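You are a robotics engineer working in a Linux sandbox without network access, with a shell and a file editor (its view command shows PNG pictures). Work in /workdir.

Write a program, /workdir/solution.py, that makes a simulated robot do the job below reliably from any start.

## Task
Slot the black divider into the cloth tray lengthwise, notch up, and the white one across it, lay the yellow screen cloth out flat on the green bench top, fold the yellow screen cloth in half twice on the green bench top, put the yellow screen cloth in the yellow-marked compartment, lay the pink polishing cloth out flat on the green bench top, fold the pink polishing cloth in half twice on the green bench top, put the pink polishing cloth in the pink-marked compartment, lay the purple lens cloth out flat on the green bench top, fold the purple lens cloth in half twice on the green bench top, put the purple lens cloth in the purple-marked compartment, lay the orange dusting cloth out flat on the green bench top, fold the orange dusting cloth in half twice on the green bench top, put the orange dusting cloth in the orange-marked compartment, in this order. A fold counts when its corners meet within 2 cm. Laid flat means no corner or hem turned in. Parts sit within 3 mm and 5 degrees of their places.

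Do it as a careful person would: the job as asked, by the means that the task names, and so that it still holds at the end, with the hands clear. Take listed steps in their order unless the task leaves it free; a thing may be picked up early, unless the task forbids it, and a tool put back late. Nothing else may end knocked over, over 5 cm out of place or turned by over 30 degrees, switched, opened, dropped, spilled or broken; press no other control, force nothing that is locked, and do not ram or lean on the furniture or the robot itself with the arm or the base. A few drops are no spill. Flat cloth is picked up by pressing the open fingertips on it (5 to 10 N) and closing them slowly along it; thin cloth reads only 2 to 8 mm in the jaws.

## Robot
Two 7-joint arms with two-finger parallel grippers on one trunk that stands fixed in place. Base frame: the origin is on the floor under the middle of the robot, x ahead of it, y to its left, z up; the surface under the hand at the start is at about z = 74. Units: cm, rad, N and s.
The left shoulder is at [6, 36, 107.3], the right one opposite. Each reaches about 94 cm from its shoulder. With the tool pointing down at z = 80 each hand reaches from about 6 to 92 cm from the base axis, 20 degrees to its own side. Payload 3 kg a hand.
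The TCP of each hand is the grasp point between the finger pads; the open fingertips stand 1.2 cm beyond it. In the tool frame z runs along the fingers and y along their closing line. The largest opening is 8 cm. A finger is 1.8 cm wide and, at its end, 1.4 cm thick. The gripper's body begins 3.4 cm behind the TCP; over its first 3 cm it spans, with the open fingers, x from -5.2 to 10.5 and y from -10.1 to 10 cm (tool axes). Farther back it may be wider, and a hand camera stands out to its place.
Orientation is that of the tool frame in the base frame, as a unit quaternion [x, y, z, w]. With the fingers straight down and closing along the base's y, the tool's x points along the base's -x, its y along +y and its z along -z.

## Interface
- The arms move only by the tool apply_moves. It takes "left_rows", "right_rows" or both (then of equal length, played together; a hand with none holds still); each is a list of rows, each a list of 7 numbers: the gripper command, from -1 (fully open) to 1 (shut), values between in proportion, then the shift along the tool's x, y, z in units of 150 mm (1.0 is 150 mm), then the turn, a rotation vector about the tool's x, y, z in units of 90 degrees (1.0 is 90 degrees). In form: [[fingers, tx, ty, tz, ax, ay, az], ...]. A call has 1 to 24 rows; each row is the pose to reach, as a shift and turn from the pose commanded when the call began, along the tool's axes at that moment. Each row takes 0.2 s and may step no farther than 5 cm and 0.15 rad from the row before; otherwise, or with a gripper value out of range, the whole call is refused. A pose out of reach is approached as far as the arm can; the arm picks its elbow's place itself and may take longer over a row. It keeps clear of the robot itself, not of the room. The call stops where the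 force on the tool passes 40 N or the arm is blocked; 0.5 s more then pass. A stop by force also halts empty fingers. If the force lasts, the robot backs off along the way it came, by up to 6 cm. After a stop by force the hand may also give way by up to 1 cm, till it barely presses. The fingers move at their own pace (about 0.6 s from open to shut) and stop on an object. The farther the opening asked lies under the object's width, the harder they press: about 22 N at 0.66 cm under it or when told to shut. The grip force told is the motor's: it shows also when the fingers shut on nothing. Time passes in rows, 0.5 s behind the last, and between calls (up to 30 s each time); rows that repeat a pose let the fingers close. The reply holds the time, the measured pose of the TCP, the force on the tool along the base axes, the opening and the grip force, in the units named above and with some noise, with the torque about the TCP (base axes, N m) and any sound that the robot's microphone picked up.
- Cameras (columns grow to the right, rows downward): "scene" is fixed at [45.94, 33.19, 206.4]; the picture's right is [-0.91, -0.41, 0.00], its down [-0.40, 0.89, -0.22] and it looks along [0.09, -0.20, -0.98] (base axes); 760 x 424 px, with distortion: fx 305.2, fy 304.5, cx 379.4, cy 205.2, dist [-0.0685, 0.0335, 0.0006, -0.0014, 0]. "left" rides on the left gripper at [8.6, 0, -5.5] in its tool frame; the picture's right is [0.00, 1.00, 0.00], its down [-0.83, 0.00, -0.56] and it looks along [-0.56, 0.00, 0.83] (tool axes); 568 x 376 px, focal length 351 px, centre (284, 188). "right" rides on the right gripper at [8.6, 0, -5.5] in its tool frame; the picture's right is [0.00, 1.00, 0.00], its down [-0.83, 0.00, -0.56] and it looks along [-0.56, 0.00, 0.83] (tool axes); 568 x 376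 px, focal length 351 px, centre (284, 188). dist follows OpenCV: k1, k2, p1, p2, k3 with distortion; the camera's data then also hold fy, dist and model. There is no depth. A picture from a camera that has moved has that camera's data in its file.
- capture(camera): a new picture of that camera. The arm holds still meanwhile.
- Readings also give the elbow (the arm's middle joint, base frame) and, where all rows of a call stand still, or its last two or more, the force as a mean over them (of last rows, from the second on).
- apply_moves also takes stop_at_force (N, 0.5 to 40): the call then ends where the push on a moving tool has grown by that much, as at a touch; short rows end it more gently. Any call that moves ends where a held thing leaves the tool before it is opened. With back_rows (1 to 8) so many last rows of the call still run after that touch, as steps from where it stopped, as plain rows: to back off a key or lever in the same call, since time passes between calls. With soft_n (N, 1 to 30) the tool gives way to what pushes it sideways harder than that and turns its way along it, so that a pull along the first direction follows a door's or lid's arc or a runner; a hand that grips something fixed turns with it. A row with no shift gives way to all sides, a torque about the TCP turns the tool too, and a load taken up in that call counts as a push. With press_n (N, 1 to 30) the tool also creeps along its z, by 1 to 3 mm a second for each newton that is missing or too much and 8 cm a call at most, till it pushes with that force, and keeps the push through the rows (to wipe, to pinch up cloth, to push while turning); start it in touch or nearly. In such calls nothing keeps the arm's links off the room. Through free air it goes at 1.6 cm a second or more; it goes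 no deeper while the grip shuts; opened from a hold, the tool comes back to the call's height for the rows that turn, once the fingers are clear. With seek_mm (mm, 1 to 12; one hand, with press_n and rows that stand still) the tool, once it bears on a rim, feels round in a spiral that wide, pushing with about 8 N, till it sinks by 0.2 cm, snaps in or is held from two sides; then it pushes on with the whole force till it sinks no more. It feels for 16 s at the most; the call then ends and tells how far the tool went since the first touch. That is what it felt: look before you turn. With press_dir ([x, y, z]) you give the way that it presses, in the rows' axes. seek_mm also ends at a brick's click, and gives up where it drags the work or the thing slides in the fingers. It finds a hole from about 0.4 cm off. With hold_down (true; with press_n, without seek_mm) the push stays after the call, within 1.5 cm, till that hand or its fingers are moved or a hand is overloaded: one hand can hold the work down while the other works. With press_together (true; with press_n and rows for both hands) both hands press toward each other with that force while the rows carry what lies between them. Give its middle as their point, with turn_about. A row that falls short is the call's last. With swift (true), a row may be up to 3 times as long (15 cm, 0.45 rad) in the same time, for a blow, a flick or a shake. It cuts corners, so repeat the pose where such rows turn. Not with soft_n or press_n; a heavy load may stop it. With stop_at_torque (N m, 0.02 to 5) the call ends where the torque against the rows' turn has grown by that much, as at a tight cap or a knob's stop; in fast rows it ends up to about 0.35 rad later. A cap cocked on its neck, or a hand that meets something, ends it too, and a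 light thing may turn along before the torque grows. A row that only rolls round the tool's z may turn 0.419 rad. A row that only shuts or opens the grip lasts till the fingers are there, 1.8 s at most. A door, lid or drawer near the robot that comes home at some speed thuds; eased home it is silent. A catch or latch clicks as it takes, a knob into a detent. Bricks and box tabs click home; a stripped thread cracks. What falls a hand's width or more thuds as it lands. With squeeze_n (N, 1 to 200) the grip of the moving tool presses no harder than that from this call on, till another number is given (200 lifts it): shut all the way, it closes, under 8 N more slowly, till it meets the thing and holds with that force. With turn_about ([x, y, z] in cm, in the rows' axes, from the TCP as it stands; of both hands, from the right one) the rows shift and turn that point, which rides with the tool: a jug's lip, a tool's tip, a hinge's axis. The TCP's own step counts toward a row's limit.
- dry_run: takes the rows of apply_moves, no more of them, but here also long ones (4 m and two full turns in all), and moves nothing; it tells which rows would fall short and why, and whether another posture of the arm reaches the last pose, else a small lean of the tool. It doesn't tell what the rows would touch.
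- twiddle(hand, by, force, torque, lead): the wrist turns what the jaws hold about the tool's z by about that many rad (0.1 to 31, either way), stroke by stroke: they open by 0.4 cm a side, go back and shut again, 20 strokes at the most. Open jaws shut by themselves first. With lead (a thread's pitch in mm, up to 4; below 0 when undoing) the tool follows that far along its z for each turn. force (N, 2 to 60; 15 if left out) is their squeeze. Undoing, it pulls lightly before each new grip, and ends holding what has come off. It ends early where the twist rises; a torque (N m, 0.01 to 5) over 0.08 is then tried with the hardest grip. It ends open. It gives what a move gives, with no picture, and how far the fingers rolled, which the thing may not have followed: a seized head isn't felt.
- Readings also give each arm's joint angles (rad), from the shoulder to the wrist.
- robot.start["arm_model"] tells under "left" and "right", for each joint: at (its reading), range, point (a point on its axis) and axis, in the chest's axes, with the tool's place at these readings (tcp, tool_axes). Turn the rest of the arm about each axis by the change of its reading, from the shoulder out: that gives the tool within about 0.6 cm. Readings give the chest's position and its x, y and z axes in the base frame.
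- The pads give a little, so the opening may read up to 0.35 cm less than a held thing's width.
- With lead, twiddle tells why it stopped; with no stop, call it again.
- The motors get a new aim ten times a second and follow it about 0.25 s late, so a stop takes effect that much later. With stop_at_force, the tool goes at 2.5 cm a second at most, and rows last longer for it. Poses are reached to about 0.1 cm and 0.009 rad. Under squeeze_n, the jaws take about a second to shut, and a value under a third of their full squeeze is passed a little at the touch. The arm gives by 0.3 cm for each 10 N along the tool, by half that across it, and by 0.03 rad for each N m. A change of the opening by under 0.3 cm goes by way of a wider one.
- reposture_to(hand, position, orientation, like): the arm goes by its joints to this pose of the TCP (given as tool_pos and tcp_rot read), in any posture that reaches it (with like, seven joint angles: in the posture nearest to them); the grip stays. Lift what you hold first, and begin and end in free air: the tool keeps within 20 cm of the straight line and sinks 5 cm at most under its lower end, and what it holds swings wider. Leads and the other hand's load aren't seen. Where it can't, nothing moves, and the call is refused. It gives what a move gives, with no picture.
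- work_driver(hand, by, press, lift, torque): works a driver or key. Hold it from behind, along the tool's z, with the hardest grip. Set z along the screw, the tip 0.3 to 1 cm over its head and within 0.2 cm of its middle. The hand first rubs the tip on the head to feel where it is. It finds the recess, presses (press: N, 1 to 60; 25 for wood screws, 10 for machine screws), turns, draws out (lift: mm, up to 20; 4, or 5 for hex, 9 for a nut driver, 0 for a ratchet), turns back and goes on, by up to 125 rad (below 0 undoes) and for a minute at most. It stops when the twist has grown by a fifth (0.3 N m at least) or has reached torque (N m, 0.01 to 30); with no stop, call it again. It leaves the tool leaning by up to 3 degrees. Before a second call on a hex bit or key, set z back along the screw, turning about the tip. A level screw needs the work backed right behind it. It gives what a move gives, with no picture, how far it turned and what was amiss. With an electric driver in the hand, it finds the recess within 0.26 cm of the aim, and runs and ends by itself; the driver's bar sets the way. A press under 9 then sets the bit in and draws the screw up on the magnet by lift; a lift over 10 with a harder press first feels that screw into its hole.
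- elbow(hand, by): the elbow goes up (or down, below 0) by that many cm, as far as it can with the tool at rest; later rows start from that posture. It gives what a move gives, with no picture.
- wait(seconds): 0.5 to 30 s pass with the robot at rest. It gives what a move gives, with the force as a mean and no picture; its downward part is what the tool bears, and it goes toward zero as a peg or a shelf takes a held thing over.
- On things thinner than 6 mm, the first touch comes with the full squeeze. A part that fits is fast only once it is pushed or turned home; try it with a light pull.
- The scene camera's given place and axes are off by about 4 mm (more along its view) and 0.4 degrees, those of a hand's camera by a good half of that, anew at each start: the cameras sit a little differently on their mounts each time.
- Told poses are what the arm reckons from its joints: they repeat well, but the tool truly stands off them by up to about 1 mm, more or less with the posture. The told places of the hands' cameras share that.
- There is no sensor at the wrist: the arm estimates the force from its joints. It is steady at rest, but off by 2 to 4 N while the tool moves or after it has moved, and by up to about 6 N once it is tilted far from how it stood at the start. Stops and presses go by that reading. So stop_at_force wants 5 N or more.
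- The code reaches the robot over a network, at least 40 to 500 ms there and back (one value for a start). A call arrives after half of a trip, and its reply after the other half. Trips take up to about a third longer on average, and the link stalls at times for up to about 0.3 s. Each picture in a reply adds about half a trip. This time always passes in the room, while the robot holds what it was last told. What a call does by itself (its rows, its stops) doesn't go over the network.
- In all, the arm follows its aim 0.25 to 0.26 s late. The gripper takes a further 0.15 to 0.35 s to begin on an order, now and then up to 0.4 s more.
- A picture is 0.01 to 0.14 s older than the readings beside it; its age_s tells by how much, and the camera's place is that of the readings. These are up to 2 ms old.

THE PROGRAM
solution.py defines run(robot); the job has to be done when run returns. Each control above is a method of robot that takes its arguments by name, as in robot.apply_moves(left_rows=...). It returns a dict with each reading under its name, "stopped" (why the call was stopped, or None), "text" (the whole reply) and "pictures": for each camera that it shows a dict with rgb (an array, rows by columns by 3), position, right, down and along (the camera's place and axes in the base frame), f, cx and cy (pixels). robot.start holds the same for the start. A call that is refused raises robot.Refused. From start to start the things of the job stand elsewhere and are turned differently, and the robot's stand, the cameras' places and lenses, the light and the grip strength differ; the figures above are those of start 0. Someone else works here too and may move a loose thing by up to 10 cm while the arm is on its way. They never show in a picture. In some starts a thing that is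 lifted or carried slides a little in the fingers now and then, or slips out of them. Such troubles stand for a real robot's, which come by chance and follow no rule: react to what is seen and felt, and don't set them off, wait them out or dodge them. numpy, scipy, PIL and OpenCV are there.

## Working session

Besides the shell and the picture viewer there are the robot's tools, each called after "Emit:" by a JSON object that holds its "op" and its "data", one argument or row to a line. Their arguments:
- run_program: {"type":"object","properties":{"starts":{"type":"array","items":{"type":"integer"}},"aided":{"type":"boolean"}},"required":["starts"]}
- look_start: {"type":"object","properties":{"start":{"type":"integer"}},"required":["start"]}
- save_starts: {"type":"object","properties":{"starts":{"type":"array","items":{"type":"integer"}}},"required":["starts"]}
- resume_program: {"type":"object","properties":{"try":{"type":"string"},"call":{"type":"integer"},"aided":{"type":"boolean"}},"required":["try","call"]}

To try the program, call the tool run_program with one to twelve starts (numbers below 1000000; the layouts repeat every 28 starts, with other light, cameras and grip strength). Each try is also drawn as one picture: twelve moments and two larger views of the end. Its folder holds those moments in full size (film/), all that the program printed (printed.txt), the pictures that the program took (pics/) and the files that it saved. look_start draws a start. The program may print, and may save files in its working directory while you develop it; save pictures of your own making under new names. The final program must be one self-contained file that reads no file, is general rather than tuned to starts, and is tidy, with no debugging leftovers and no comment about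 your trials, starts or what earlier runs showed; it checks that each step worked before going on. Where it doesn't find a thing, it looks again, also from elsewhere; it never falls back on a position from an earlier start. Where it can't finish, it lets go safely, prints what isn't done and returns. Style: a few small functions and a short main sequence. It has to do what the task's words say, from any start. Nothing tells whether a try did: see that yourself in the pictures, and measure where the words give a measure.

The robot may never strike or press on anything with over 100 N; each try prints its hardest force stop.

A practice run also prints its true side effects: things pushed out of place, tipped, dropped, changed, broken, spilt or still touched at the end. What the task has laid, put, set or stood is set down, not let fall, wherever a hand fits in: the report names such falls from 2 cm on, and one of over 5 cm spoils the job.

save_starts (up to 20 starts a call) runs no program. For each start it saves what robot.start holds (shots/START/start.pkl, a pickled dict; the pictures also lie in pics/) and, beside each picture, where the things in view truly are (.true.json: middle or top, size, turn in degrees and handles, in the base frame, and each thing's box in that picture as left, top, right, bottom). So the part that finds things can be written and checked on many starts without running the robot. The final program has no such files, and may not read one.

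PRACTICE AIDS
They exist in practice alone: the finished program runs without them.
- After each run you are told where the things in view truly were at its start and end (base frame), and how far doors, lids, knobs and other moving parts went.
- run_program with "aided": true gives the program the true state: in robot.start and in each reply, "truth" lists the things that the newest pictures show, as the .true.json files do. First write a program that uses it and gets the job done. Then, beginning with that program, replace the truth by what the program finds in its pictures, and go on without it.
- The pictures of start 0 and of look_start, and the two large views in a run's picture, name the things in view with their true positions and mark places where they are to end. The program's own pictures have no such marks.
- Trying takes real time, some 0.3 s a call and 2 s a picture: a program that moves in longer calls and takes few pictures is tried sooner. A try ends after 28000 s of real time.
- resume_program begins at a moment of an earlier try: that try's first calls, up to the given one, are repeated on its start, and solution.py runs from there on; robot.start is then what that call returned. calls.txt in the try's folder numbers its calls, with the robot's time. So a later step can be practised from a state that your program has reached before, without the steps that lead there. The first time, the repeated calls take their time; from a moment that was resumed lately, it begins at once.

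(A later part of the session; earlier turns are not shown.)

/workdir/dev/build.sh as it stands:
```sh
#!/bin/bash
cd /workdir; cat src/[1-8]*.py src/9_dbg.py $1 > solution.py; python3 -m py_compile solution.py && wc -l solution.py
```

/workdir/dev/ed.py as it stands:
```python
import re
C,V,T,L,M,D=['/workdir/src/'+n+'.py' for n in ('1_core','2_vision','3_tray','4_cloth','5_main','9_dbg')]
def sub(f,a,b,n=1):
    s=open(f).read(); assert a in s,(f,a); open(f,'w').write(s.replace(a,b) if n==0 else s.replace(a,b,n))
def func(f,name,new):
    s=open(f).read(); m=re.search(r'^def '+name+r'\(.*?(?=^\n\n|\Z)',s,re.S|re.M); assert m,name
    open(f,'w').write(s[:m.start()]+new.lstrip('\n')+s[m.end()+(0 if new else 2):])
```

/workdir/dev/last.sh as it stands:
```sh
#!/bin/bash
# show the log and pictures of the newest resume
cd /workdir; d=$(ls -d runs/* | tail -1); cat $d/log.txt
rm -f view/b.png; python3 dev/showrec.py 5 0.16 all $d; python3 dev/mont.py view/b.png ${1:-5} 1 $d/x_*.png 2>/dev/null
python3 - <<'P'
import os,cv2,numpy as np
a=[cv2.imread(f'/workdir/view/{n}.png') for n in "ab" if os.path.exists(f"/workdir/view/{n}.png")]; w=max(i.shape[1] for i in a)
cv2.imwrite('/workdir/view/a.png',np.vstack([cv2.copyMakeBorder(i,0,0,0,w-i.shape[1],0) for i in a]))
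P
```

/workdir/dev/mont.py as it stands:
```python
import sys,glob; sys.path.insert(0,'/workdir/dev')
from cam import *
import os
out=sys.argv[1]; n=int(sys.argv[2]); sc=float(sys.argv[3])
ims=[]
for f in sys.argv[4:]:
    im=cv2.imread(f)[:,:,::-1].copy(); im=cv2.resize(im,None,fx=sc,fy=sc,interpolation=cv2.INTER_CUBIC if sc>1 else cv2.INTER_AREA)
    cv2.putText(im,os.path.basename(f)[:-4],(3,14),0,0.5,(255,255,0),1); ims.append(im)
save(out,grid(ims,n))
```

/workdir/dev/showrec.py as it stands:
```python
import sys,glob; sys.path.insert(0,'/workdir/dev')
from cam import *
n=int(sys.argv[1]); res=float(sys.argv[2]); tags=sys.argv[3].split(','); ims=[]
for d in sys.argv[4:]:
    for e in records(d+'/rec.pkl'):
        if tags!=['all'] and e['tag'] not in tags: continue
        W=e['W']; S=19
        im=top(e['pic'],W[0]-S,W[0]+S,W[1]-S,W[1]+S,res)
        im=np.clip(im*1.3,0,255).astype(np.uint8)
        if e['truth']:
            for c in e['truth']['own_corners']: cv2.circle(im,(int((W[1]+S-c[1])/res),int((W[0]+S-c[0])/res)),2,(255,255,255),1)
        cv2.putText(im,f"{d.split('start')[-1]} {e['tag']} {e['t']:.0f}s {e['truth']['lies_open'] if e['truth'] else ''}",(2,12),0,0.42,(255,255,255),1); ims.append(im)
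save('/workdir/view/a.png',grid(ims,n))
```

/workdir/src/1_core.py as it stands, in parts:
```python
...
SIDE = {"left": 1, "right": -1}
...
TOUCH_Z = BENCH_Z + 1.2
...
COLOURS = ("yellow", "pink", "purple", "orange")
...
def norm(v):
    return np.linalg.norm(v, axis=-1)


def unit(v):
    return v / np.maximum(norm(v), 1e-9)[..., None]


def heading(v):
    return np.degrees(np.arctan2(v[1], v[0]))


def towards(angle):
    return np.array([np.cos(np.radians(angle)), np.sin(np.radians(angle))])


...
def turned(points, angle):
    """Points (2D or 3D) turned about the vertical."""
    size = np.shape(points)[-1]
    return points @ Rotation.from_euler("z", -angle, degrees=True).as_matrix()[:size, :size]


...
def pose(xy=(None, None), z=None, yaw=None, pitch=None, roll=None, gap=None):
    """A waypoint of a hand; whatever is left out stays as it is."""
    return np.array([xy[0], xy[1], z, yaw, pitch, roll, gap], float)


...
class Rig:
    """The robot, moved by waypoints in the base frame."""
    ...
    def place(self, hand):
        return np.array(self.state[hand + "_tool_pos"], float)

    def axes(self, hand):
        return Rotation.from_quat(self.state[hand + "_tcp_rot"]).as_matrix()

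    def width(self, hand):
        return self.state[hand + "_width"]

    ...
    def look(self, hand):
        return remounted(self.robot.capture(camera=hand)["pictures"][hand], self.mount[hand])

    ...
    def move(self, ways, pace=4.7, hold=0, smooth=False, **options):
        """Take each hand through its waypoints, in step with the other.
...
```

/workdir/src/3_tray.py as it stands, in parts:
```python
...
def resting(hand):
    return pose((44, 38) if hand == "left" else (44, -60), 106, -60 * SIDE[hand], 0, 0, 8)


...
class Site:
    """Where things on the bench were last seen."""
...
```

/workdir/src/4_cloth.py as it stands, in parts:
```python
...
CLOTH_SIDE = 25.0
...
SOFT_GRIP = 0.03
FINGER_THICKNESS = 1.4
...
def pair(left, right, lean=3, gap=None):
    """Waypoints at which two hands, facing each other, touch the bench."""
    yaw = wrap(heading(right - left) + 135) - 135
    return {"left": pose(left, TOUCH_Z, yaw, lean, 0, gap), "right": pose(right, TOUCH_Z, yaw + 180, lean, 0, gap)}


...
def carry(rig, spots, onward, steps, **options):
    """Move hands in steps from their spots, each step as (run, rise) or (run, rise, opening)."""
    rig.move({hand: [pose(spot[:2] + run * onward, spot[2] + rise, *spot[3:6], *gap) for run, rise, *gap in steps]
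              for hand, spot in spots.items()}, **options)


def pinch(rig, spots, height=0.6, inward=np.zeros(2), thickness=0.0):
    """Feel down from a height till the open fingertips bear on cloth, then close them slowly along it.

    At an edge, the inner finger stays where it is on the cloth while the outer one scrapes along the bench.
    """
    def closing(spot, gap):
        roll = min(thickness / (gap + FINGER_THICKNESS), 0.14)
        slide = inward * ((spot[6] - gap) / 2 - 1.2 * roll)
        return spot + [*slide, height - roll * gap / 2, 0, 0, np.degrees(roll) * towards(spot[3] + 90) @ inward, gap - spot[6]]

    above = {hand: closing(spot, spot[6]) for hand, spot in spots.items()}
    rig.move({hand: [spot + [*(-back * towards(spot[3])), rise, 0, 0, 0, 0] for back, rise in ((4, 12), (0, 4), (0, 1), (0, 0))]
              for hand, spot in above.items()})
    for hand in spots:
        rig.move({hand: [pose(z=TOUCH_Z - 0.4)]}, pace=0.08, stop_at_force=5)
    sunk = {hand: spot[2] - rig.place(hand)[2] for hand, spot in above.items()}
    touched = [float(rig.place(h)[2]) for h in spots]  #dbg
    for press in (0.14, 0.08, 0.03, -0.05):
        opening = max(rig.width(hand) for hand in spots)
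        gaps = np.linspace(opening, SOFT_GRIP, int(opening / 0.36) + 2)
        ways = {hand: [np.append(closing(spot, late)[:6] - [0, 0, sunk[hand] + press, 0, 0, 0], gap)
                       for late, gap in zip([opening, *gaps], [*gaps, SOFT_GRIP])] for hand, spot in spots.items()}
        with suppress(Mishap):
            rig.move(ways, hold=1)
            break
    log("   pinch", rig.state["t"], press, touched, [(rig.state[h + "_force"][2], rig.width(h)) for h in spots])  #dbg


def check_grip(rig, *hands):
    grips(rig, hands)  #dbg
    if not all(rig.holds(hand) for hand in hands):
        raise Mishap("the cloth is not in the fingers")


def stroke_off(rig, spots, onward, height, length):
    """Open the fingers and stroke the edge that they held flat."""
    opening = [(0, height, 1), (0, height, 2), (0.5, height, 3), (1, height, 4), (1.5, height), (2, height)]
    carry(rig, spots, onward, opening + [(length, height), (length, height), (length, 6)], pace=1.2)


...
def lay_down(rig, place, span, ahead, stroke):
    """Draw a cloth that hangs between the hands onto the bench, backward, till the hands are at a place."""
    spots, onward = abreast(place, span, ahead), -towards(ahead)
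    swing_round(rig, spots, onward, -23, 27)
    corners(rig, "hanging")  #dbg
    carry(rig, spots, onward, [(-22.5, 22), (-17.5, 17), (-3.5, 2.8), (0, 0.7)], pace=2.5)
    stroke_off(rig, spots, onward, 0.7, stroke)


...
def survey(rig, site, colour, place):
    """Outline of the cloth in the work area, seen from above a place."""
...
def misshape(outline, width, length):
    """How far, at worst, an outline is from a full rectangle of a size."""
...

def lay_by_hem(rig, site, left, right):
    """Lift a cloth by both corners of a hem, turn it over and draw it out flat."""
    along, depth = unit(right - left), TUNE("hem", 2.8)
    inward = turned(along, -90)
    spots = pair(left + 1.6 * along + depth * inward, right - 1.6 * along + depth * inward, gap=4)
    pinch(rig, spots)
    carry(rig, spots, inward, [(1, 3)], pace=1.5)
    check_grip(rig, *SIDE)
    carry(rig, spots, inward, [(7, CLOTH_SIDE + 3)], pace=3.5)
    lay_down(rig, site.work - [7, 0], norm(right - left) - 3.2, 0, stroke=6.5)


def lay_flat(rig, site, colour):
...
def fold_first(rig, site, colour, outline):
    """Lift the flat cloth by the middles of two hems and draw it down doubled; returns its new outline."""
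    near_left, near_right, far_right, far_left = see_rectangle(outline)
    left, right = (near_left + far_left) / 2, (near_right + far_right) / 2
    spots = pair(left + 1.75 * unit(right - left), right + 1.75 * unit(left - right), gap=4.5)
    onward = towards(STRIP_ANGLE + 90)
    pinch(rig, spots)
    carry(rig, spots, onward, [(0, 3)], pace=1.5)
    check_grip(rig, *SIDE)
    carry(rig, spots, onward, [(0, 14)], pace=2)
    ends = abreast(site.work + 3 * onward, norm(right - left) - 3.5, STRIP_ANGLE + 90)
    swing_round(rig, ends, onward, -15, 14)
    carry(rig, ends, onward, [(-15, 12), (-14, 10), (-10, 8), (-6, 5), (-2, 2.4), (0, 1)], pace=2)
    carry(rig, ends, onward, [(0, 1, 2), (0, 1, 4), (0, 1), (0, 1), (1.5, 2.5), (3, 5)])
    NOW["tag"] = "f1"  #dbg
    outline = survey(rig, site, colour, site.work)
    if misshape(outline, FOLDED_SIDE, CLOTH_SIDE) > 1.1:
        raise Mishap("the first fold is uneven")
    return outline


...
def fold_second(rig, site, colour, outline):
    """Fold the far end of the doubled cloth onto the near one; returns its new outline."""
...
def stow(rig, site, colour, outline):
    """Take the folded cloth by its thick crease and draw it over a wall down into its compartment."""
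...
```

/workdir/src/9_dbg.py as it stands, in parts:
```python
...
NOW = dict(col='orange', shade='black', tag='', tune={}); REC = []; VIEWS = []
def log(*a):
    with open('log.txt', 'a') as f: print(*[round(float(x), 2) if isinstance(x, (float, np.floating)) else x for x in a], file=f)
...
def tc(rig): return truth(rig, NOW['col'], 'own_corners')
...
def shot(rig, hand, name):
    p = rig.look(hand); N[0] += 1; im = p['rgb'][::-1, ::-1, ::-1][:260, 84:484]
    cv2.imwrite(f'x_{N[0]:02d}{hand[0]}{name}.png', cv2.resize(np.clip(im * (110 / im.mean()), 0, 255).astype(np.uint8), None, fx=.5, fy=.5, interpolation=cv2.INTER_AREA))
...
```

Emit:
{"op": "resume_program", "data": {
  "try": "031_start57",
  "call": 171,
  "aided": true
}}

```text
start 57: the program ran to its end; ended at 645 s after 77 calls; force stops 0; side effects: none; picture: runs/032_start57/film.png
truly, at the start (base frame, cm): black divider middle [68.5, -10.6, 76.5], turned -100.0 degrees; white divider middle [73.6, -11.5, 76.5], turned -100.0 degrees; yellow screen cloth middle [35.2, 27.4, 75.7], its own corners [[38.9, 26.5, 74.1], [34.3, 35.1, 74.1], [31.3, 21.8, 74.6], [36.6, 16.1, 74.2]], 22% lying open; green bench top top [63.0, 2.5, 74.0], turned 90.0 degrees; yellow-marked compartment top [36.3, -22.8, 74.4], turned -90.0 degrees; pink polishing cloth middle [37.8, 51.6, 75.8], its own corners [[39.9, 44.9, 74.1], [32.3, 53.0, 74.1], [33.4, 63.5, 74.1], [42.4, 48.2, 74.2]], 38% lying open; pink-marked compartment top [53.7, -22.8, 74.4], turned -90.0 degrees; purple lens cloth middle [60.5, 53.3, 75.7], its own corners [[62.2, 56.0, 74.1], [56.0, 61.4, 74.3], [48.4, 55.0, 74.1], [61.6, 44.3, 74.1]], 38% lying open; purple-marked compartment top [36.3, -39.2, 74.4], turned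 -90.0 degrees; orange dusting cloth middle [62.9, 28.5, 75.9], its own corners [[59.0, 22.3, 74.1], [55.3, 27.8, 74.1], [54.7, 37.2, 74.4], [73.9, 32.8, 74.1]], 37% lying open; orange-marked compartment top [53.7, -39.2, 74.4], turned -90.0 degrees; cloth tray middle [45.0, -31.0, 76.0], turned -90.0 degrees; divider stand middle [71.0, -11.0, 75.0], turned -100.0 degrees; black test plug middle [68.4, -67.7, 74.5], turned -90.0 degrees
truly, at the end (base frame, cm): black divider middle [45.0, -31.0, 76.1], turned -180.0 degrees; white divider middle [44.9, -31.0, 76.1], turned -90.0 degrees; yellow screen cloth middle [40.8, 2.0, 74.5], its own corners [[35.3, 15.6, 74.9], [54.4, 11.7, 74.3], [48.0, -12.5, 74.1], [36.9, -6.9, 75.3]], 79% lying open; green bench top top [63.0, 2.5, 74.0], turned 90.0 degrees; yellow-marked compartment top [36.3, -22.8, 74.4], turned -90.0 degrees; pink polishing cloth middle [37.8, 51.6, 75.8], its own corners [[39.9, 44.9, 74.1], [32.3, 53.0, 74.1], [33.4, 63.5, 74.1], [42.4, 48.2, 74.2]], 38% lying open; pink-marked compartment top [53.7, -22.8, 74.4], turned -90.0 degrees; purple lens cloth middle [60.5, 53.3, 75.7], its own corners [[62.2, 56.0, 74.1], [56.0, 61.4, 74.3], [48.4, 55.0, 74.1], [61.6, 44.3, 74.1]], 38% lying open; orange dusting cloth middle [81.2, 35.7, 76.2], its own corners [[77.4, 36.0, 74.1], [73.1, 35.7, 74.1], [80.4, 36.5, 74.1], [87.1, 32.7, 74.1]], 21% lying open; orange-marked compartment top [53.7, -39.2, 74.4], turned -90.0 degrees; cloth tray middle [45.0, -31.0, 76.0], turned -90.0 degrees; divider stand middle [71.0, -11.0, 75.0], turned -101.0 degrees
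```

```bash
cd /workdir; bash dev/last.sh 6 | grep -vE "hanging|flaw|elbow" | uniq | cut -c1-120
```

```text
 survey yellow  t 460.8 area 560 (0.91, 74.6) [18.9 19.  25.2 25.3 31.3 31.8]
VARIANT (2.0, 3.2, 'wide', 0.7)
   pinch 475.5 0.14 [75.45, 75.44] [(3.1, 0.74), (4.1, 0.0)]
   grips 0.22 [1.4 0.1 1.5] 0.0 [ 0.3 -4.1  3.9]
MISHAP the cloth is not in the fingers
 survey yellow  t 482.3 area 521 (0.84, 75.5) [17.  19.  24.  25.  29.9 30.8]
VARIANT (2.8, 4, 1.0, 0.7)
   pinch 497.2 0.14 [75.45, 75.45] [(2.7, 0.22), (5.3, 0.22)]
   grips 0.22 [2.1 0.7 2.7] 0.22 [ 1.8 -0.5  2.7]
   grips 0.22 [2.1 0.6 2.8] 0.22 [ 1.8 -0.4  2.8]
 survey yellow  t 518.2 area 550 (0.87, 74.9) [19.1 19.2 24.7 25.4 31.  32.1]
VARIANT (2.8, 4, 'wide', 0.25)
   pinch 535.1 0.14 [75.44, 75.44] [(4.3, 0.15), (5.9, 0.22)]
   grips 0.11 [1.4 1.2 2.4] 0.22 [ 1.3 -0.4  2.8]
MISHAP the cloth is not in the fingers
 survey yellow  t 541.2 area 460 (0.75, 76.9) [13.7 16.7 22.3 24.8 27.4 28.5]
VARIANT (1.2, 4, 'wide', 0.5)
   pinch 555.0 0.14 [75.38, 75.39] [(3.0, 0.26), (6.0, 0.26)]
   grips 0.26 [-0.8  0.   1. ] 0.26 [2.  0.  1.3]
   grips 0.26 [-0.8  0.   1.1] 0.26 [ 2.  -0.1  1.3]
 survey yellow  t 576.3 area 618 (0.99, 75.8) [23.6 24.4 24.5 25.3 33.7 35.4]
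VARIANT (2.8, 4, 0.6, 3)
   pinch 591.6 0.14 [75.45, 75.42] [(1.2, 0.0), (3.3, 0.22)]
   grips 0.0 [1.2 4.4 4. ] 0.22 [ 1.7 -0.4  2.8]
MISHAP the cloth is not in the fingers
 survey yellow  t 599.1 area 565 (0.9, 76.9) [19.4 24.3 24.8 24.8 31.  34.8]
VARIANT (2.0, 3.2, 1.0, 0.4)
   pinch 619.5 0.14 [75.45, 75.45] [(8.9, 0.7), (4.0, 0.44)]
   grips 0.26 [1.3 0.1 1.4] 0.33 [ 0.7 -0.6  2.6]
   grips 0.26 [1.3 0.1 1.4] 0.33 [ 0.7 -0.5  2.6]
 survey yellow  t 644.0 area 499 (0.79, 77.0) [12.5 19.5 22.6 25.  25.6 30.8]
```

View /workdir/view/a.png

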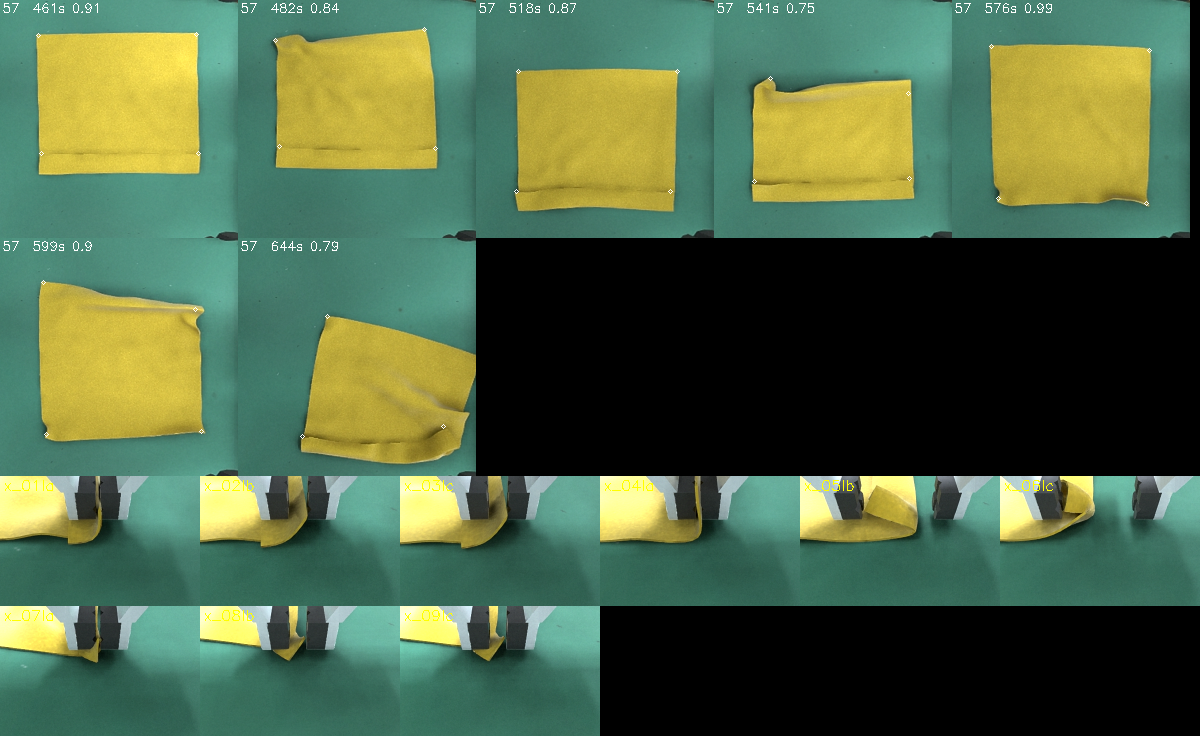

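```bash
cd /workdir
python3 - <<'P'
exec(open('/workdir/dev/ed.py').read())
func(L,'lay_by_hem','''
def lay_by_hem(rig, site, left, right):
    """Lift a cloth by both corners of its far hem, turn it over and draw it out flat."""
    along = unit(right - left)
    inward = turned(along, -90)
    spots = pair(left + 1.7 * along + 1.2 * inward, right - 1.7 * along + 1.2 * inward, gap=4)
    pinch(rig, spots, 0.8, inward, thickness=0.15)
    carry(rig, spots, inward, [(2.5, 3)], pace=1.5)
    check_grip(rig, *SIDE)
    carry(rig, spots, inward, [(8, CLOTH_SIDE + 3)], pace=3.5)
    lay_down(rig, site.work - [7.5, 0], norm(right - left) - 3.4, 0, stroke=6.5)
''')
sub(L,'(-3.5, 2.8), (0, 0.7)], pace=2.5)\n    stroke_off(rig, spots, onward, 0.7, stroke)','(-3.5, 2.8), (0, 0.6)], pace=2.5)\n    stroke_off(rig, spots, onward, 0.45, stroke)')
P
cat > dev/m2.py <<'E'
def setup(robot, colour='yellow', off=0):
    rig = Rig(robot); NOW['col'] = colour
    rig.mount = {h: np.array(m) for h, m in {'left': [-0.117, 0.039, 0.052, -0.169, 0.196, -0.032], 'right': [-0.017, 0.028, -0.062, 0.098, -0.296, 0.011]}.items()}
    return rig, Site(dict(zip(COLOURS, np.array([45, -31 + off]) + np.array([[-8.7, 8.2], [8.7, 8.2], [-8.7, -8.2], [8.7, -8.2]]))))
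def run(robot):
    rig, site = setup(robot)
    global misshape
    real = misshape; misshape = lambda *a: real(*a) * 0
    try:
        o = survey(rig, site, 'yellow', site.work); misshape(o, 25, 25)
        o = fold_first(rig, site, 'yellow', o)
        o = fold_second(rig, site, 'yellow', o)
        stow(rig, site, 'yellow', o)
    except Exception: log(traceback.format_exc())
E
bash dev/build.sh dev/m2.py; grep -E " 57[3-6]\." runs/032_start57/calls.txt
```

```text
1096 solution.py
220 573.0 s apply_moves
221 576.3 s apply_moves
222 576.6 s capture
```

Emit:
{"op": "resume_program", "data": {
  "try": "032_start57",
  "call": 221,
  "aided": true
}}

```text
start 57: the program ran to its end; ended at 607 s after 8 calls; force stops 0; side effects: cl yellow is still touched; picture: runs/033_start57/film.png
truly, at the start (base frame, cm): black divider middle [68.5, -10.6, 76.5], turned -100.0 degrees; white divider middle [73.6, -11.5, 76.5], turned -100.0 degrees; yellow screen cloth middle [35.2, 27.4, 75.7], its own corners [[38.9, 26.5, 74.1], [34.3, 35.1, 74.1], [31.3, 21.8, 74.6], [36.6, 16.1, 74.2]], 22% lying open; green bench top top [63.0, 2.5, 74.0], turned 90.0 degrees; yellow-marked compartment top [36.3, -22.8, 74.4], turned -90.0 degrees; pink polishing cloth middle [37.8, 51.6, 75.8], its own corners [[39.9, 44.9, 74.1], [32.3, 53.0, 74.1], [33.4, 63.5, 74.1], [42.4, 48.2, 74.2]], 38% lying open; pink-marked compartment top [53.7, -22.8, 74.4], turned -90.0 degrees; purple lens cloth middle [60.5, 53.3, 75.7], its own corners [[62.2, 56.0, 74.1], [56.0, 61.4, 74.3], [48.4, 55.0, 74.1], [61.6, 44.3, 74.1]], 38% lying open; purple-marked compartment top [36.3, -39.2, 74.4], turned -90.0 degrees; orange dusting cloth middle [62.9, 28.5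, 75.9], its own corners [[59.0, 22.3, 74.1], [55.3, 27.8, 74.1], [54.7, 37.2, 74.4], [73.9, 32.8, 74.1]], 37% lying open; orange-marked compartment top [53.7, -39.2, 74.4], turned -90.0 degrees; cloth tray middle [45.0, -31.0, 76.0], turned -90.0 degrees; divider stand middle [71.0, -11.0, 75.0], turned -100.0 degrees; black test plug middle [68.4, -67.7, 74.5], turned -90.0 degrees
truly, at the end (base frame, cm): black divider middle [45.0, -31.0, 76.1], turned -180.0 degrees; white divider middle [44.9, -31.0, 76.1], turned -90.0 degrees; yellow screen cloth middle [47.0, 7.1, 74.8], its own corners [[56.9, 20.4, 74.1], [37.4, 19.1, 75.2], [36.5, -5.6, 75.1], [58.6, -4.8, 74.1]], 87% lying open; green bench top top [63.0, 2.5, 74.0], turned 90.0 degrees; pink polishing cloth middle [37.8, 51.6, 75.8], its own corners [[39.9, 44.9, 74.1], [32.3, 53.0, 74.1], [33.4, 63.5, 74.1], [42.4, 48.2, 74.2]], 38% lying open; pink-marked compartment top [53.7, -22.8, 74.4], turned -90.0 degrees; purple lens cloth middle [60.5, 53.3, 75.7], its own corners [[62.2, 56.0, 74.1], [56.0, 61.4, 74.3], [48.4, 55.0, 74.1], [61.6, 44.3, 74.1]], 38% lying open; purple-marked compartment top [36.3, -39.2, 74.4], turned -90.0 degrees; orange dusting cloth middle [81.2, 35.7, 76.2], its own corners [[77.4, 36.0, 74.1], [73.1, 35.7, 74.1], [80.4, 36.5, 74.1], [87.1, 32.7, 74.1]], 21% lying open; orange-marked compartment top [53.7, -39.2, 74.4], turned -90.0 degrees; divider stand middle [71.0, -11.0, 75.0], turned -101.0 degrees; cloth tray middle [45.0, -31.0, 76.0], turned -90.0 degrees
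```

```bash
cd /workdir; bash dev/last.sh 6 | grep -vE "hanging|flaw" | uniq | cut -c1-150
```

```text
 survey yellow  t 579.9 area 617 (0.99, 75.8) [23.6 24.4 24.5 25.3 33.7 35.4]
  shape [24.29 24.03 25.57 25.81] blunt 0.96 ragged 0.82
   pinch 604.8 0.14 [75.47, 75.45] [(3.4, 0.22), (5.6, 0.0)]
   grips 0.22 [ 1.5 -9.4  2.8] 0.0 [ 1.9 10.6  2.9]
Traceback (most recent call last):
  File "solution.py", line 1093, in run
    o = fold_first(rig, site, 'yellow', o)
  File "solution.py", line 879, in fold_first
    check_grip(rig, *SIDE)
    ~~~~~~~~~~^^^^^^^^^^^^
  File "solution.py", line 582, in check_grip
    raise Mishap("the cloth is not in the fingers")
<run_path>.Mishap: the cloth is not in the fingers
```

View /workdir/view/a.png

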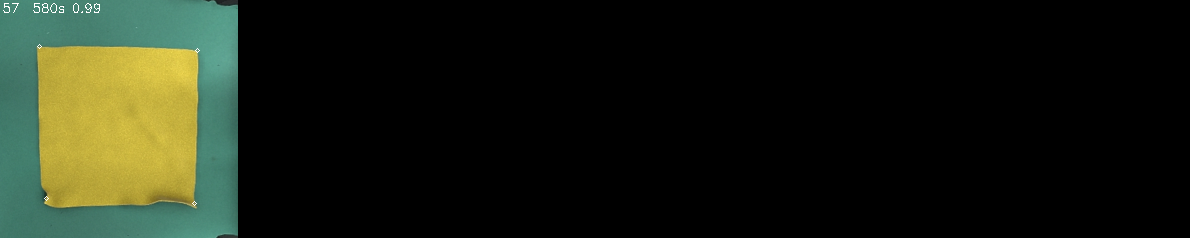

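```bash
cd /workdir; sed -E 's/q\[[^]]*\]//g' runs/033_start57/trace.txt | cut -c1-190; ls runs/033_start57/film; python3 -c "
import cv2,glob
f=sorted(glob.glob('runs/033_start57/film/*')); print([cv2.imread(x).shape for x in f if x.endswith('png')][-3:])"; grep -h -A1 "pinch" runs/03[01]_*/log.txt | grep -E "pinch.*\), \(" | cut -c1-90
```

```text
579.9 l [ 47.96   6.64 109.88 -90.22 -28.31  -0.22   7.99] F[-2.4  1.4 -0.1]  r [ 43.04 -27.13  96.    45.03  -0.23   0.34   7.96] F[-0.4  1.5  1. ]  {} 
583.9 l [ 47.    17.86  75.85 -88.79   3.16   0.21   4.44] F[-1.6  0.3  0.1]  r [47.26 -3.6  75.72 90.73  2.84 -0.1   4.44] F[-0.7  2.   0.4]  {} 
586.2 l [ 46.92  17.87  75.46 -88.78   3.16   0.05   4.44] F[-0.6  0.4  0.7]  {'stop_at_force': 5} stopped in row 8 (left hand): the force on the tool changed by as much as was asked; the co
588.6 r [47.26 -3.6  75.45 90.65  2.67 -0.1   4.44] F[-1.2  1.2  1.2]  {'stop_at_force': 5} stopped in row 8 (right hand): the force on the tool changed by as much as was asked; the commande
604.8 l [ 46.78  17.85  75.42 -88.79   3.08   0.13   0.22] F[0.  1.3 3.4]  r [47.15 -3.58 75.43 91.22  3.   -0.28  0.  ] F[-0.5 -1.2  5.6]  {} 
606.1 l [ 46.8   17.83  77.25 -89.27   3.08   0.14   0.22] F[-1.2  1.3 -0.1]  r [47.14 -3.57 77.16 91.14  3.16 -0.27  0.  ] F[-1.5  0.4  0.1]  {} stopped in row 2 (right hand): the held thin
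607.2 l [ 46.8   17.85  78.14 -89.27   3.08   0.14   0.22] F[-0.9  0.5 -1.2]  r [47.1  -3.66 78.12 91.22  3.08 -0.2   0.  ] F[ 1.   0.1 -0.3]  {} 
00_456s.png
01_482s.png
02_482s.png
03_508s.png
04_508s.png
05_535s.png
06_535s.png
07_565s.png
08_565s.png
09_605s.png
10_605s.png
11_607s.png
[(400, 640, 3), (400, 640, 3), (400, 640, 3)]
   pinch 238.5 0.14 [75.47, 75.43] [(2.0, 0.26), (3.6, 0.26)]
   pinch 274.7 0.14 [75.55, 75.45] [(4.0, 0.0), (6.8, 0.23)]
   pinch 391.7 0.14 [75.49, 75.5] [(3.0, 0.26), (4.1, 0.26)]
   pinch 427.3 0.14 [75.58, 75.57] [(2.1, 0.21), (4.0, 0.26)]
   pinch 460.7 0.14 [75.45, 75.51] [(3.0, 0.26), (3.8, 0.26)]
   pinch 232.1 0.14 [75.47, 75.45] [(2.4, 0.24), (5.2, 0.24)]
   pinch 272.6 0.14 [75.56, 75.53] [(4.2, 0.15), (3.2, 0.24)]
   pinch 274.8 0.14 [75.45, 75.53] [(2.1, 0.25), (7.0, 0.25)]
   pinch 323.2 0.14 [75.54, 75.63] [(4.6, 0.0), (4.3, 0.4)]
   pinch 242.2 0.14 [75.45, 75.45] [(5.5, 0.25), (4.8, 0.26)]
   pinch 233.6 0.14 [75.46, 75.37] [(3.9, 0.24), (3.5, 0.24)]
   pinch 271.6 0.14 [75.45, 75.39] [(3.1, 0.19), (4.4, 0.24)]
   pinch 308.3 0.14 [75.46, 75.36] [(3.4, 0.24), (4.3, 0.24)]
   pinch 228.7 0.14 [75.47, 75.46] [(2.1, 0.0), (3.0, 0.18)]
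   pinch 352.8 0.14 [75.44, 75.45] [(2.8, 0.22), (5.2, 0.22)]
   pinch 391.0 0.14 [75.47, 75.45] [(3.2, 0.22), (7.7, 0.22)]
   pinch 434.2 0.14 [75.45, 75.46] [(3.8, 0.22), (5.9, 0.22)]
   pinch 320.9 0.14 [75.45, 75.52] [(2.4, 0.25), (5.5, 0.25)]
   pinch 355.8 0.14 [75.47, 75.52] [(1.8, 0.25), (3.3, 0.25)]
   pinch 393.5 0.14 [75.45, 75.52] [(1.3, 0.25), (4.1, 0.25)]
```

View /workdir/runs/033_start57/film.png

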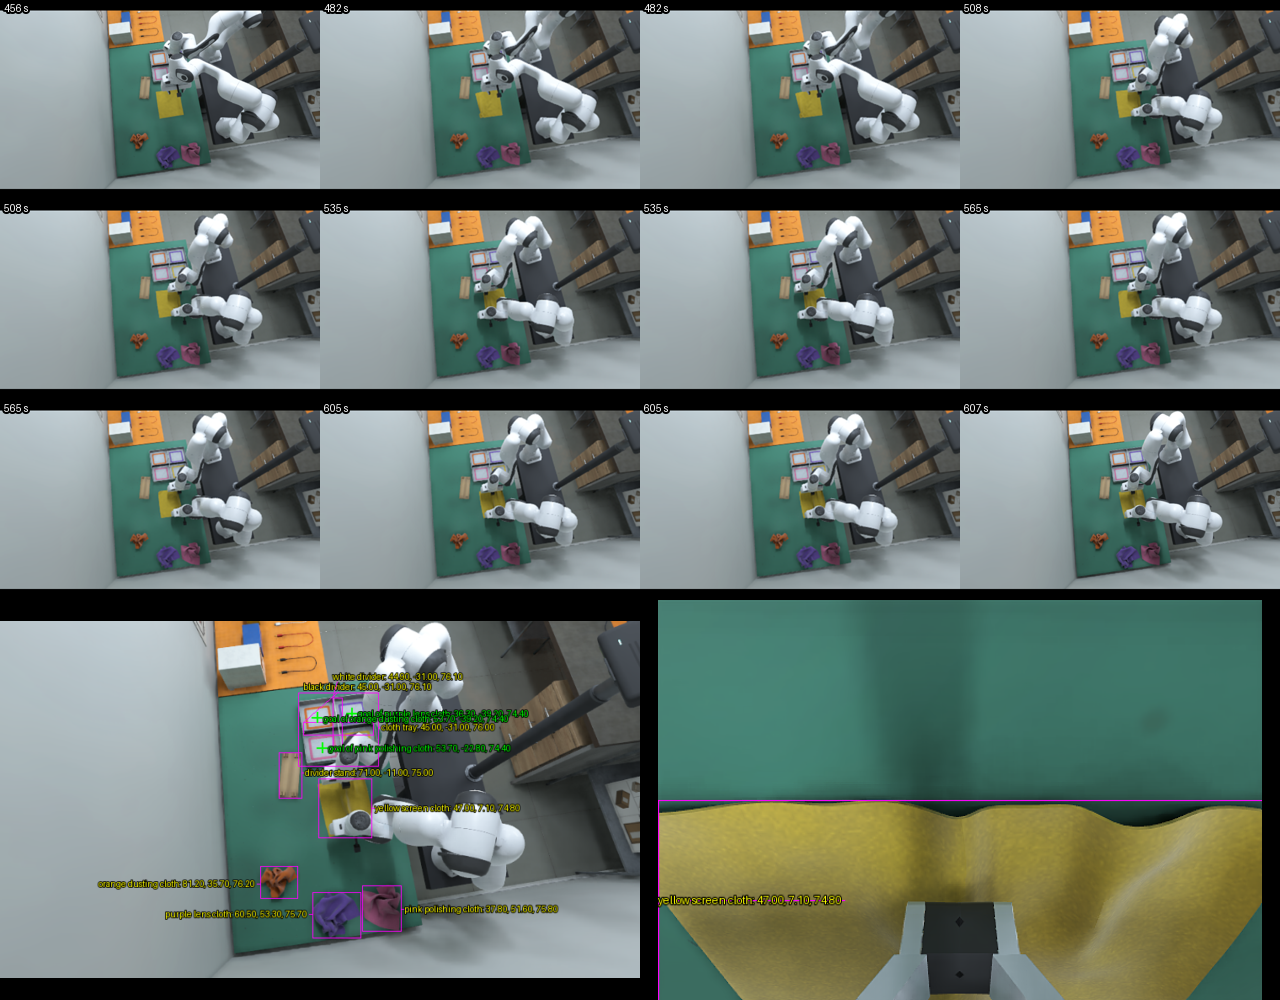

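```bash
cd /workdir
python3 - <<'P'
exec(open('/workdir/dev/ed.py').read())
sub(L,'unit(left - right), gap=4.5)','unit(left - right), gap=7.7)')
sub(L,'for press in (0.14, 0.08, 0.03, -0.05)','for press in (0.17, 0.1, 0.03, -0.05)')
sub(L,'[(-15, 12), (-14, 10), (-10, 8), (-6, 5), (-2, 2.4), (0, 1)]','[(-15, 11), (-13, 8.5), (-9, 6.8), (-5.5, 4.5), (-2, 2.2), (0, 1)]')
P
bash dev/build.sh dev/m2.py
```

```text
1096 solution.py
```

Emit:
{"op": "resume_program", "data": {
  "try": "032_start57",
  "call": 221,
  "aided": true
}}

```text
start 57: the program ran to its end; ended at 683 s after 40 calls; force stops 0; side effects: none; picture: runs/034_start57/film.png
truly, at the start (base frame, cm): black divider middle [68.5, -10.6, 76.5], turned -100.0 degrees; white divider middle [73.6, -11.5, 76.5], turned -100.0 degrees; yellow screen cloth middle [35.2, 27.4, 75.7], its own corners [[38.9, 26.5, 74.1], [34.3, 35.1, 74.1], [31.3, 21.8, 74.6], [36.6, 16.1, 74.2]], 22% lying open; green bench top top [63.0, 2.5, 74.0], turned 90.0 degrees; yellow-marked compartment top [36.3, -22.8, 74.4], turned -90.0 degrees; pink polishing cloth middle [37.8, 51.6, 75.8], its own corners [[39.9, 44.9, 74.1], [32.3, 53.0, 74.1], [33.4, 63.5, 74.1], [42.4, 48.2, 74.2]], 38% lying open; pink-marked compartment top [53.7, -22.8, 74.4], turned -90.0 degrees; purple lens cloth middle [60.5, 53.3, 75.7], its own corners [[62.2, 56.0, 74.1], [56.0, 61.4, 74.3], [48.4, 55.0, 74.1], [61.6, 44.3, 74.1]], 38% lying open; purple-marked compartment top [36.3, -39.2, 74.4], turned -90.0 degrees; orange dusting cloth middle [62.9, 28.5, 75.9], its own corners [[59.0, 22.3, 74.1], [55.3, 27.8, 74.1], [54.7, 37.2, 74.4], [73.9, 32.8, 74.1]], 37% lying open; orange-marked compartment top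 [53.7, -39.2, 74.4], turned -90.0 degrees; cloth tray middle [45.0, -31.0, 76.0], turned -90.0 degrees; divider stand middle [71.0, -11.0, 75.0], turned -100.0 degrees; black test plug middle [68.4, -67.7, 74.5], turned -90.0 degrees
truly, at the end (base frame, cm): black divider middle [45.0, -31.0, 76.1], turned -180.0 degrees; white divider middle [44.9, -31.0, 76.1], turned -90.0 degrees; yellow screen cloth middle [37.5, -20.4, 76.6], its own corners [[29.0, -16.7, 75.4], [37.2, -12.3, 76.2], [43.7, -10.2, 75.2], [37.1, -27.3, 79.3]], 35% lying open; green bench top top [63.0, 2.5, 74.0], turned 90.0 degrees; yellow-marked compartment top [36.3, -22.8, 74.4], turned -90.0 degrees; pink polishing cloth middle [37.8, 51.6, 75.8], its own corners [[39.9, 44.9, 74.1], [32.3, 53.0, 74.1], [33.4, 63.5, 74.1], [42.4, 48.2, 74.2]], 38% lying open; pink-marked compartment top [53.7, -22.8, 74.4], turned -90.0 degrees; purple lens cloth middle [60.5, 53.3, 75.7], its own corners [[62.2, 56.0, 74.1], [56.0, 61.4, 74.3], [48.4, 55.0, 74.1], [61.6, 44.3, 74.1]], 38% lying open; purple-marked compartment top [36.3, -39.2, 74.4], turned -90.0 degrees; orange dusting cloth middle [81.2, 35.7, 76.2], its own corners [[77.4, 36.0, 74.1], [73.1, 35.7, 74.1], [80.4, 36.5, 74.1], [87.1, 32.7, 74.1]], 21% lying open; orange-marked compartment top [53.7, -39.2, 74.4], turned -90.0 degrees; cloth tray middle [45.0, -31.0, 76.0], turned -90.0 degrees
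```

```bash
cd /workdir; bash dev/last.sh 6 | grep -vE "hanging|flaw" | uniq | cut -c1-150
```

```text
 survey yellow  t 579.9 area 618 (0.99, 75.8) [23.6 24.4 24.5 25.3 33.7 35.4]
  shape [24.27 24.02 25.59 25.83] blunt 0.95 ragged 0.85
   pinch 598.1 0.17 [75.47, 75.45] [(4.2, 0.26), (7.2, 0.26)]
   grips 0.26 [ 1.1 -7.9  2.7] 0.26 [2.3 7.9 2.8]
   grips 0.26 [ 1.1 -1.  10. ] 0.26 [3.1 1.9 9.1]
 survey yellow f1 t 617.1 area 312 (0.51, 75.6) [ 0.8  1.7 24.1 24.7 25.1 25.8]
  shape [12.81 26.03 11.76 25.16] blunt 0.80 ragged 0.63
   pinch 629.0 0.17 [75.6, 75.62] [(4.6, 0.18), (4.9, 0.26)]
   stayed False
   grips 0.18 [-8.4  0.1  3.8] 0.22 [ 1.9 -0.1  0.6]
   corners end [[34.3, 4.9, 74.3], [35.8, 4.9, 75.4], [54.4, -0.8, 77.0], [57.4, -0.9, 75.0]]
   grips 0.18 [-8.4  0.1  4. ] 0.22 [ 1.9 -0.1  0.6]
   elbow 642.7 4.6 left [-1.616, 0.134, 2.445] [0.501, -0.106, 0.288] 0.11 None
 survey yellow f2 t 647.3 area 180 (0.29, 77.3) [ 1.2  1.2  2.2 16.7 17.6 18.3]
   corners f2 [[34.3, 4.9, 74.1], [35.4, 4.6, 74.3], [33.3, 5.2, 74.7], [49.9, 12.7, 76.2]]
  shape [11.78 15.29 13.29 13.62] blunt 0.92 ragged 0.94
   marks {'yellow': array([ 36.23, -22.82]), 'pink': array([ 53.54, -22.83]), 'purple': array([ 36.22, -39.14]), 'orange': array([ 53.52, -39.15])}
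   pinch 660.4 0.17 [75.73] [(0.4, 0.26)]
   grips 0.26 [-3.9  3.1 -2.5]
   corners up [[40.7, 3.2, 79.3], [40.6, 4.6, 79.3], [38.6, 6.5, 76.3], [40.3, 13.7, 94.2]]
   grips 0.26 [-0.4  4.2 -0.3]
   corners in [[29.0, -17.1, 76.3], [37.0, -12.4, 76.2], [43.7, -10.1, 75.7], [40.3, -24.9, 79.4]]
 survey yellow in t 682.5 area 207 (0.35, 81.3) [ 6.9  9.3 13.9 15.3 16.1 18.8]
   corners stowed [[29.0, -16.7, 75.4], [37.2, -12.3, 76.2], [43.7, -10.2, 75.2], [37.1, -27.3, 79.3]]
Traceback (most recent call last):
  File "solution.py", line 1095, in run
    stow(rig, site, 'yellow', o)
    ~~~~^^^^^^^^^^^^^^^^^^^^^^^^
  File "solution.py", line 964, in stow
    raise Mishap("the cloth does not lie folded in its compartment")
<run_path>.Mishap: the cloth does not lie folded in its compartment
```

View /workdir/view/a.png

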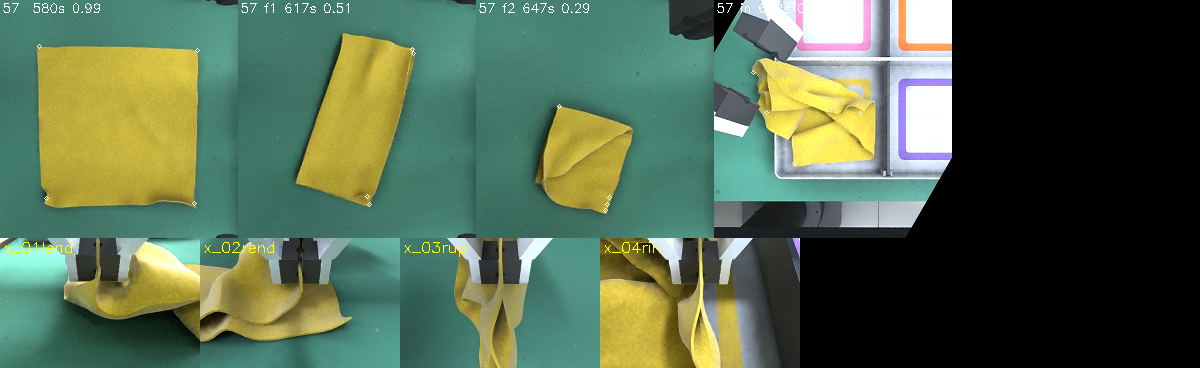

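```bash
cd /workdir
grep -E " 61[67]\." runs/034_start57/calls.txt
head -4 dev/m2.py > dev/setup57.py
cat dev/setup57.py > dev/m2.py; cat >> dev/m2.py <<'E'
def trial(rig, corner, inward, across, lean, thickness, bite, press):
    gap = bite + .8; xy = corner + 2 * across + (bite - gap / 2) * inward
    spot = pose(xy, TOUCH_Z, heading(across), lean, 0, gap)
    def closing(g):
        roll = min(thickness / (g + FINGER_THICKNESS), 0.14)
        slide = inward * ((gap - g) / 2 - 1.2 * roll)
        return spot + [*slide, 1 - roll * g / 2, 0, 0, np.degrees(roll) * towards(spot[3] + 90) @ inward, g - gap]
    a = closing(gap)
    rig.move({'right': [a + [0, 0, r, 0, 0, 0, 0] for r in (4, 1, 0)]})
    rig.move({'right': [pose(z=TOUCH_Z - 0.4)]}, pace=0.08, stop_at_force=5)
    z0 = rig.place('right')[2]; sunk = a[2] - z0; F = []
    gaps = np.linspace(gap, SOFT_GRIP, int(gap / 0.36) + 2)
    way = [np.append(closing(late)[:6] - [0, 0, sunk + press, 0, 0, 0], g) for late, g in zip([gap, *gaps], [*gaps, SOFT_GRIP])]
    n = len(way)
    for part in (way[:int(n * .5)], way[int(n * .5):int(n * .75)], way[int(n * .75):]):
        try: rig.move({'right': part})
        except Mishap: F.append('stop')
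        F.append(rig.state['right_force'][2]); F.append(round(float(np.array(rig.state['right_moment'])[:2] @ across), 2))
        if len(F) < 6: shot(rig, 'right', '')
    g = {'right': pose(corner + 2 * across + bite * inward, TOUCH_Z, heading(across), lean, 0)}
    carry(rig, g, inward, [(1, 2.5)], pace=1.5); shot(rig, 'right', 'up')
    c = np.array(tc(rig)['own_corners']); d = (c - rig.place('right')) @ rig.axes('right')
    log((lean, thickness, bite, press), 'touch', z0, F, 'w', rig.width('right'), d[np.argsort(norm(d))[:2]].round(1).tolist())
    carry(rig, g, inward, [(-0.5, 0.7)], pace=1.5)
    stroke_off(rig, g, -inward, 0.55, bite + 3)
def run(robot):
    rig, site = setup(robot)
    try:
        rig.move({'left': [resting('left')]})
        rig.move({'right': [pose((57, 0), TOUCH_Z + 8, 72, 0, 0, 4)]}); rig.look('right')
        for v in [(0, .33, 3.5, .17), (0, .2, 3.5, .17), (18, .33, 3.5, .17), (0, .1, 3.5, .35), (0, .22, 6.3, .17), (18, .5, 3.5, .17)]:
            c = np.array(tc(rig)['own_corners'])[:, :2]; c = c[np.argsort(c[:, 0])]
            inward = unit(c[:2].mean(0) - c[2:].mean(0)); across = turned(inward, -90)
            corner = (c[2:] @ inward).min() * inward + (c[2:] @ across).max() * across
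            trial(rig, corner, inward, across, *v)
        survey(rig, site, 'yellow', site.work)
    except Exception: log(traceback.format_exc())
E
bash dev/build.sh dev/m2.py
```

```text
234 617.1 s apply_moves
235 617.4 s capture
1123 solution.py
```

Emit:
{"op": "resume_program", "data": {
  "try": "034_start57",
  "call": 234,
  "aided": true
}}

```text
start 57: the program ran to its end; ended at 747 s after 72 calls; force stops 0; side effects: none; picture: runs/035_start57/film.png
truly, at the start (base frame, cm): black divider middle [68.5, -10.6, 76.5], turned -100.0 degrees; white divider middle [73.6, -11.5, 76.5], turned -100.0 degrees; yellow screen cloth middle [35.2, 27.4, 75.7], its own corners [[38.9, 26.5, 74.1], [34.3, 35.1, 74.1], [31.3, 21.8, 74.6], [36.6, 16.1, 74.2]], 22% lying open; green bench top top [63.0, 2.5, 74.0], turned 90.0 degrees; yellow-marked compartment top [36.3, -22.8, 74.4], turned -90.0 degrees; pink polishing cloth middle [37.8, 51.6, 75.8], its own corners [[39.9, 44.9, 74.1], [32.3, 53.0, 74.1], [33.4, 63.5, 74.1], [42.4, 48.2, 74.2]], 38% lying open; pink-marked compartment top [53.7, -22.8, 74.4], turned -90.0 degrees; purple lens cloth middle [60.5, 53.3, 75.7], its own corners [[62.2, 56.0, 74.1], [56.0, 61.4, 74.3], [48.4, 55.0, 74.1], [61.6, 44.3, 74.1]], 38% lying open; purple-marked compartment top [36.3, -39.2, 74.4], turned -90.0 degrees; orange dusting cloth middle [62.9, 28.5, 75.9], its own corners [[59.0, 22.3, 74.1], [55.3, 27.8, 74.1], [54.7, 37.2, 74.4], [73.9, 32.8, 74.1]], 37% lying open; orange-marked compartment top [53.7, -39.2, 74.4], turned -90.0 degrees; cloth tray middle [45.0, -31.0, 76.0], turned -90.0 degrees; divider stand middle [71.0, -11.0, 75.0], turned -100.0 degrees; black test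 plug middle [68.4, -67.7, 74.5], turned -90.0 degrees
truly, at the end (base frame, cm): black divider middle [45.0, -31.0, 76.1], turned -180.0 degrees; white divider middle [44.9, -31.0, 76.1], turned -90.0 degrees; yellow screen cloth middle [52.0, 3.1, 74.9], its own corners [[36.0, 5.9, 74.1], [44.9, -2.2, 74.4], [67.2, -2.1, 76.0], [49.4, -0.1, 74.1]], 41% lying open; green bench top top [63.0, 2.5, 74.0], turned 90.0 degrees; yellow-marked compartment top [36.3, -22.8, 74.4], turned -90.0 degrees; pink polishing cloth middle [37.8, 51.6, 75.8], its own corners [[39.9, 44.9, 74.1], [32.3, 53.0, 74.1], [33.4, 63.5, 74.1], [42.4, 48.2, 74.2]], 38% lying open; pink-marked compartment top [53.7, -22.8, 74.4], turned -90.0 degrees; purple lens cloth middle [60.5, 53.3, 75.7], its own corners [[62.2, 56.0, 74.1], [56.0, 61.4, 74.3], [48.4, 55.0, 74.1], [61.6, 44.3, 74.1]], 38% lying open; orange dusting cloth middle [81.2, 35.7, 76.2], its own corners [[77.4, 36.0, 74.1], [73.1, 35.7, 74.1], [80.4, 36.5, 74.1], [87.1, 32.7, 74.1]], 21% lying open; orange-marked compartment top [53.7, -39.2, 74.4], turned -90.0 degrees; cloth tray middle [45.0, -31.0, 76.0], turned -90.0 degrees; divider stand middle [71.9, -11.4, 75.0], turned -105.0 degrees
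```

```bash
cd /workdir; bash dev/last.sh 6 | grep -vE "hanging|flaw" | uniq | cut -c1-170
```

```text
(0, 0.33, 3.5, 0.17) touch 75.41 [2.9, -0.2, 5.8, -0.08, 8.7, -0.15] w 0.22 [[1.4, 0.0, -1.0], [2.4, -2.2, 2.8]]
(0, 0.2, 3.5, 0.17) touch 75.38 [4.0, 0.15, 3.9, -0.02, 8.8, -0.12] w 0.26 [[0.6, 0.0, -1.7], [3.1, -0.3, 2.7]]
(18, 0.33, 3.5, 0.17) touch 75.61 [4.8, -0.22, 7.9, -0.13, 8.5, -0.2] w 0.18 [[1.8, 0.1, -0.6], [3.6, 1.5, 1.8]]
   !! 698.1 {'right': 0.9223668250292851} 
(0, 0.1, 3.5, 0.35) touch 75.44 [5.7, 0.18, 9.7, -0.1, 12.9, -0.06] w 0.22 [[1.9, -0.0, 1.0], [2.0, 1.5, 2.4]]
   !! 717.5 {'right': 0.633292911301272} 
(0, 0.22, 6.3, 0.17) touch 75.6 [3.0, 0.09, 6.2, -0.19, 8.5, -0.26] w 0.26 [[2.1, -1.6, 1.9], [1.8, 0.3, 2.8]]
(18, 0.5, 3.5, 0.17) touch 75.7 [4.2, -0.26, 5.3, -0.08, 1.7, -0.17] w 0.22 [[2.6, -0.0, -1.4], [3.0, 10.4, 2.9]]
 survey yellow  t 746.1 area 240 (0.41, 77.2) [ 5.  12.  14.7 18.  22.4 32.3]
```

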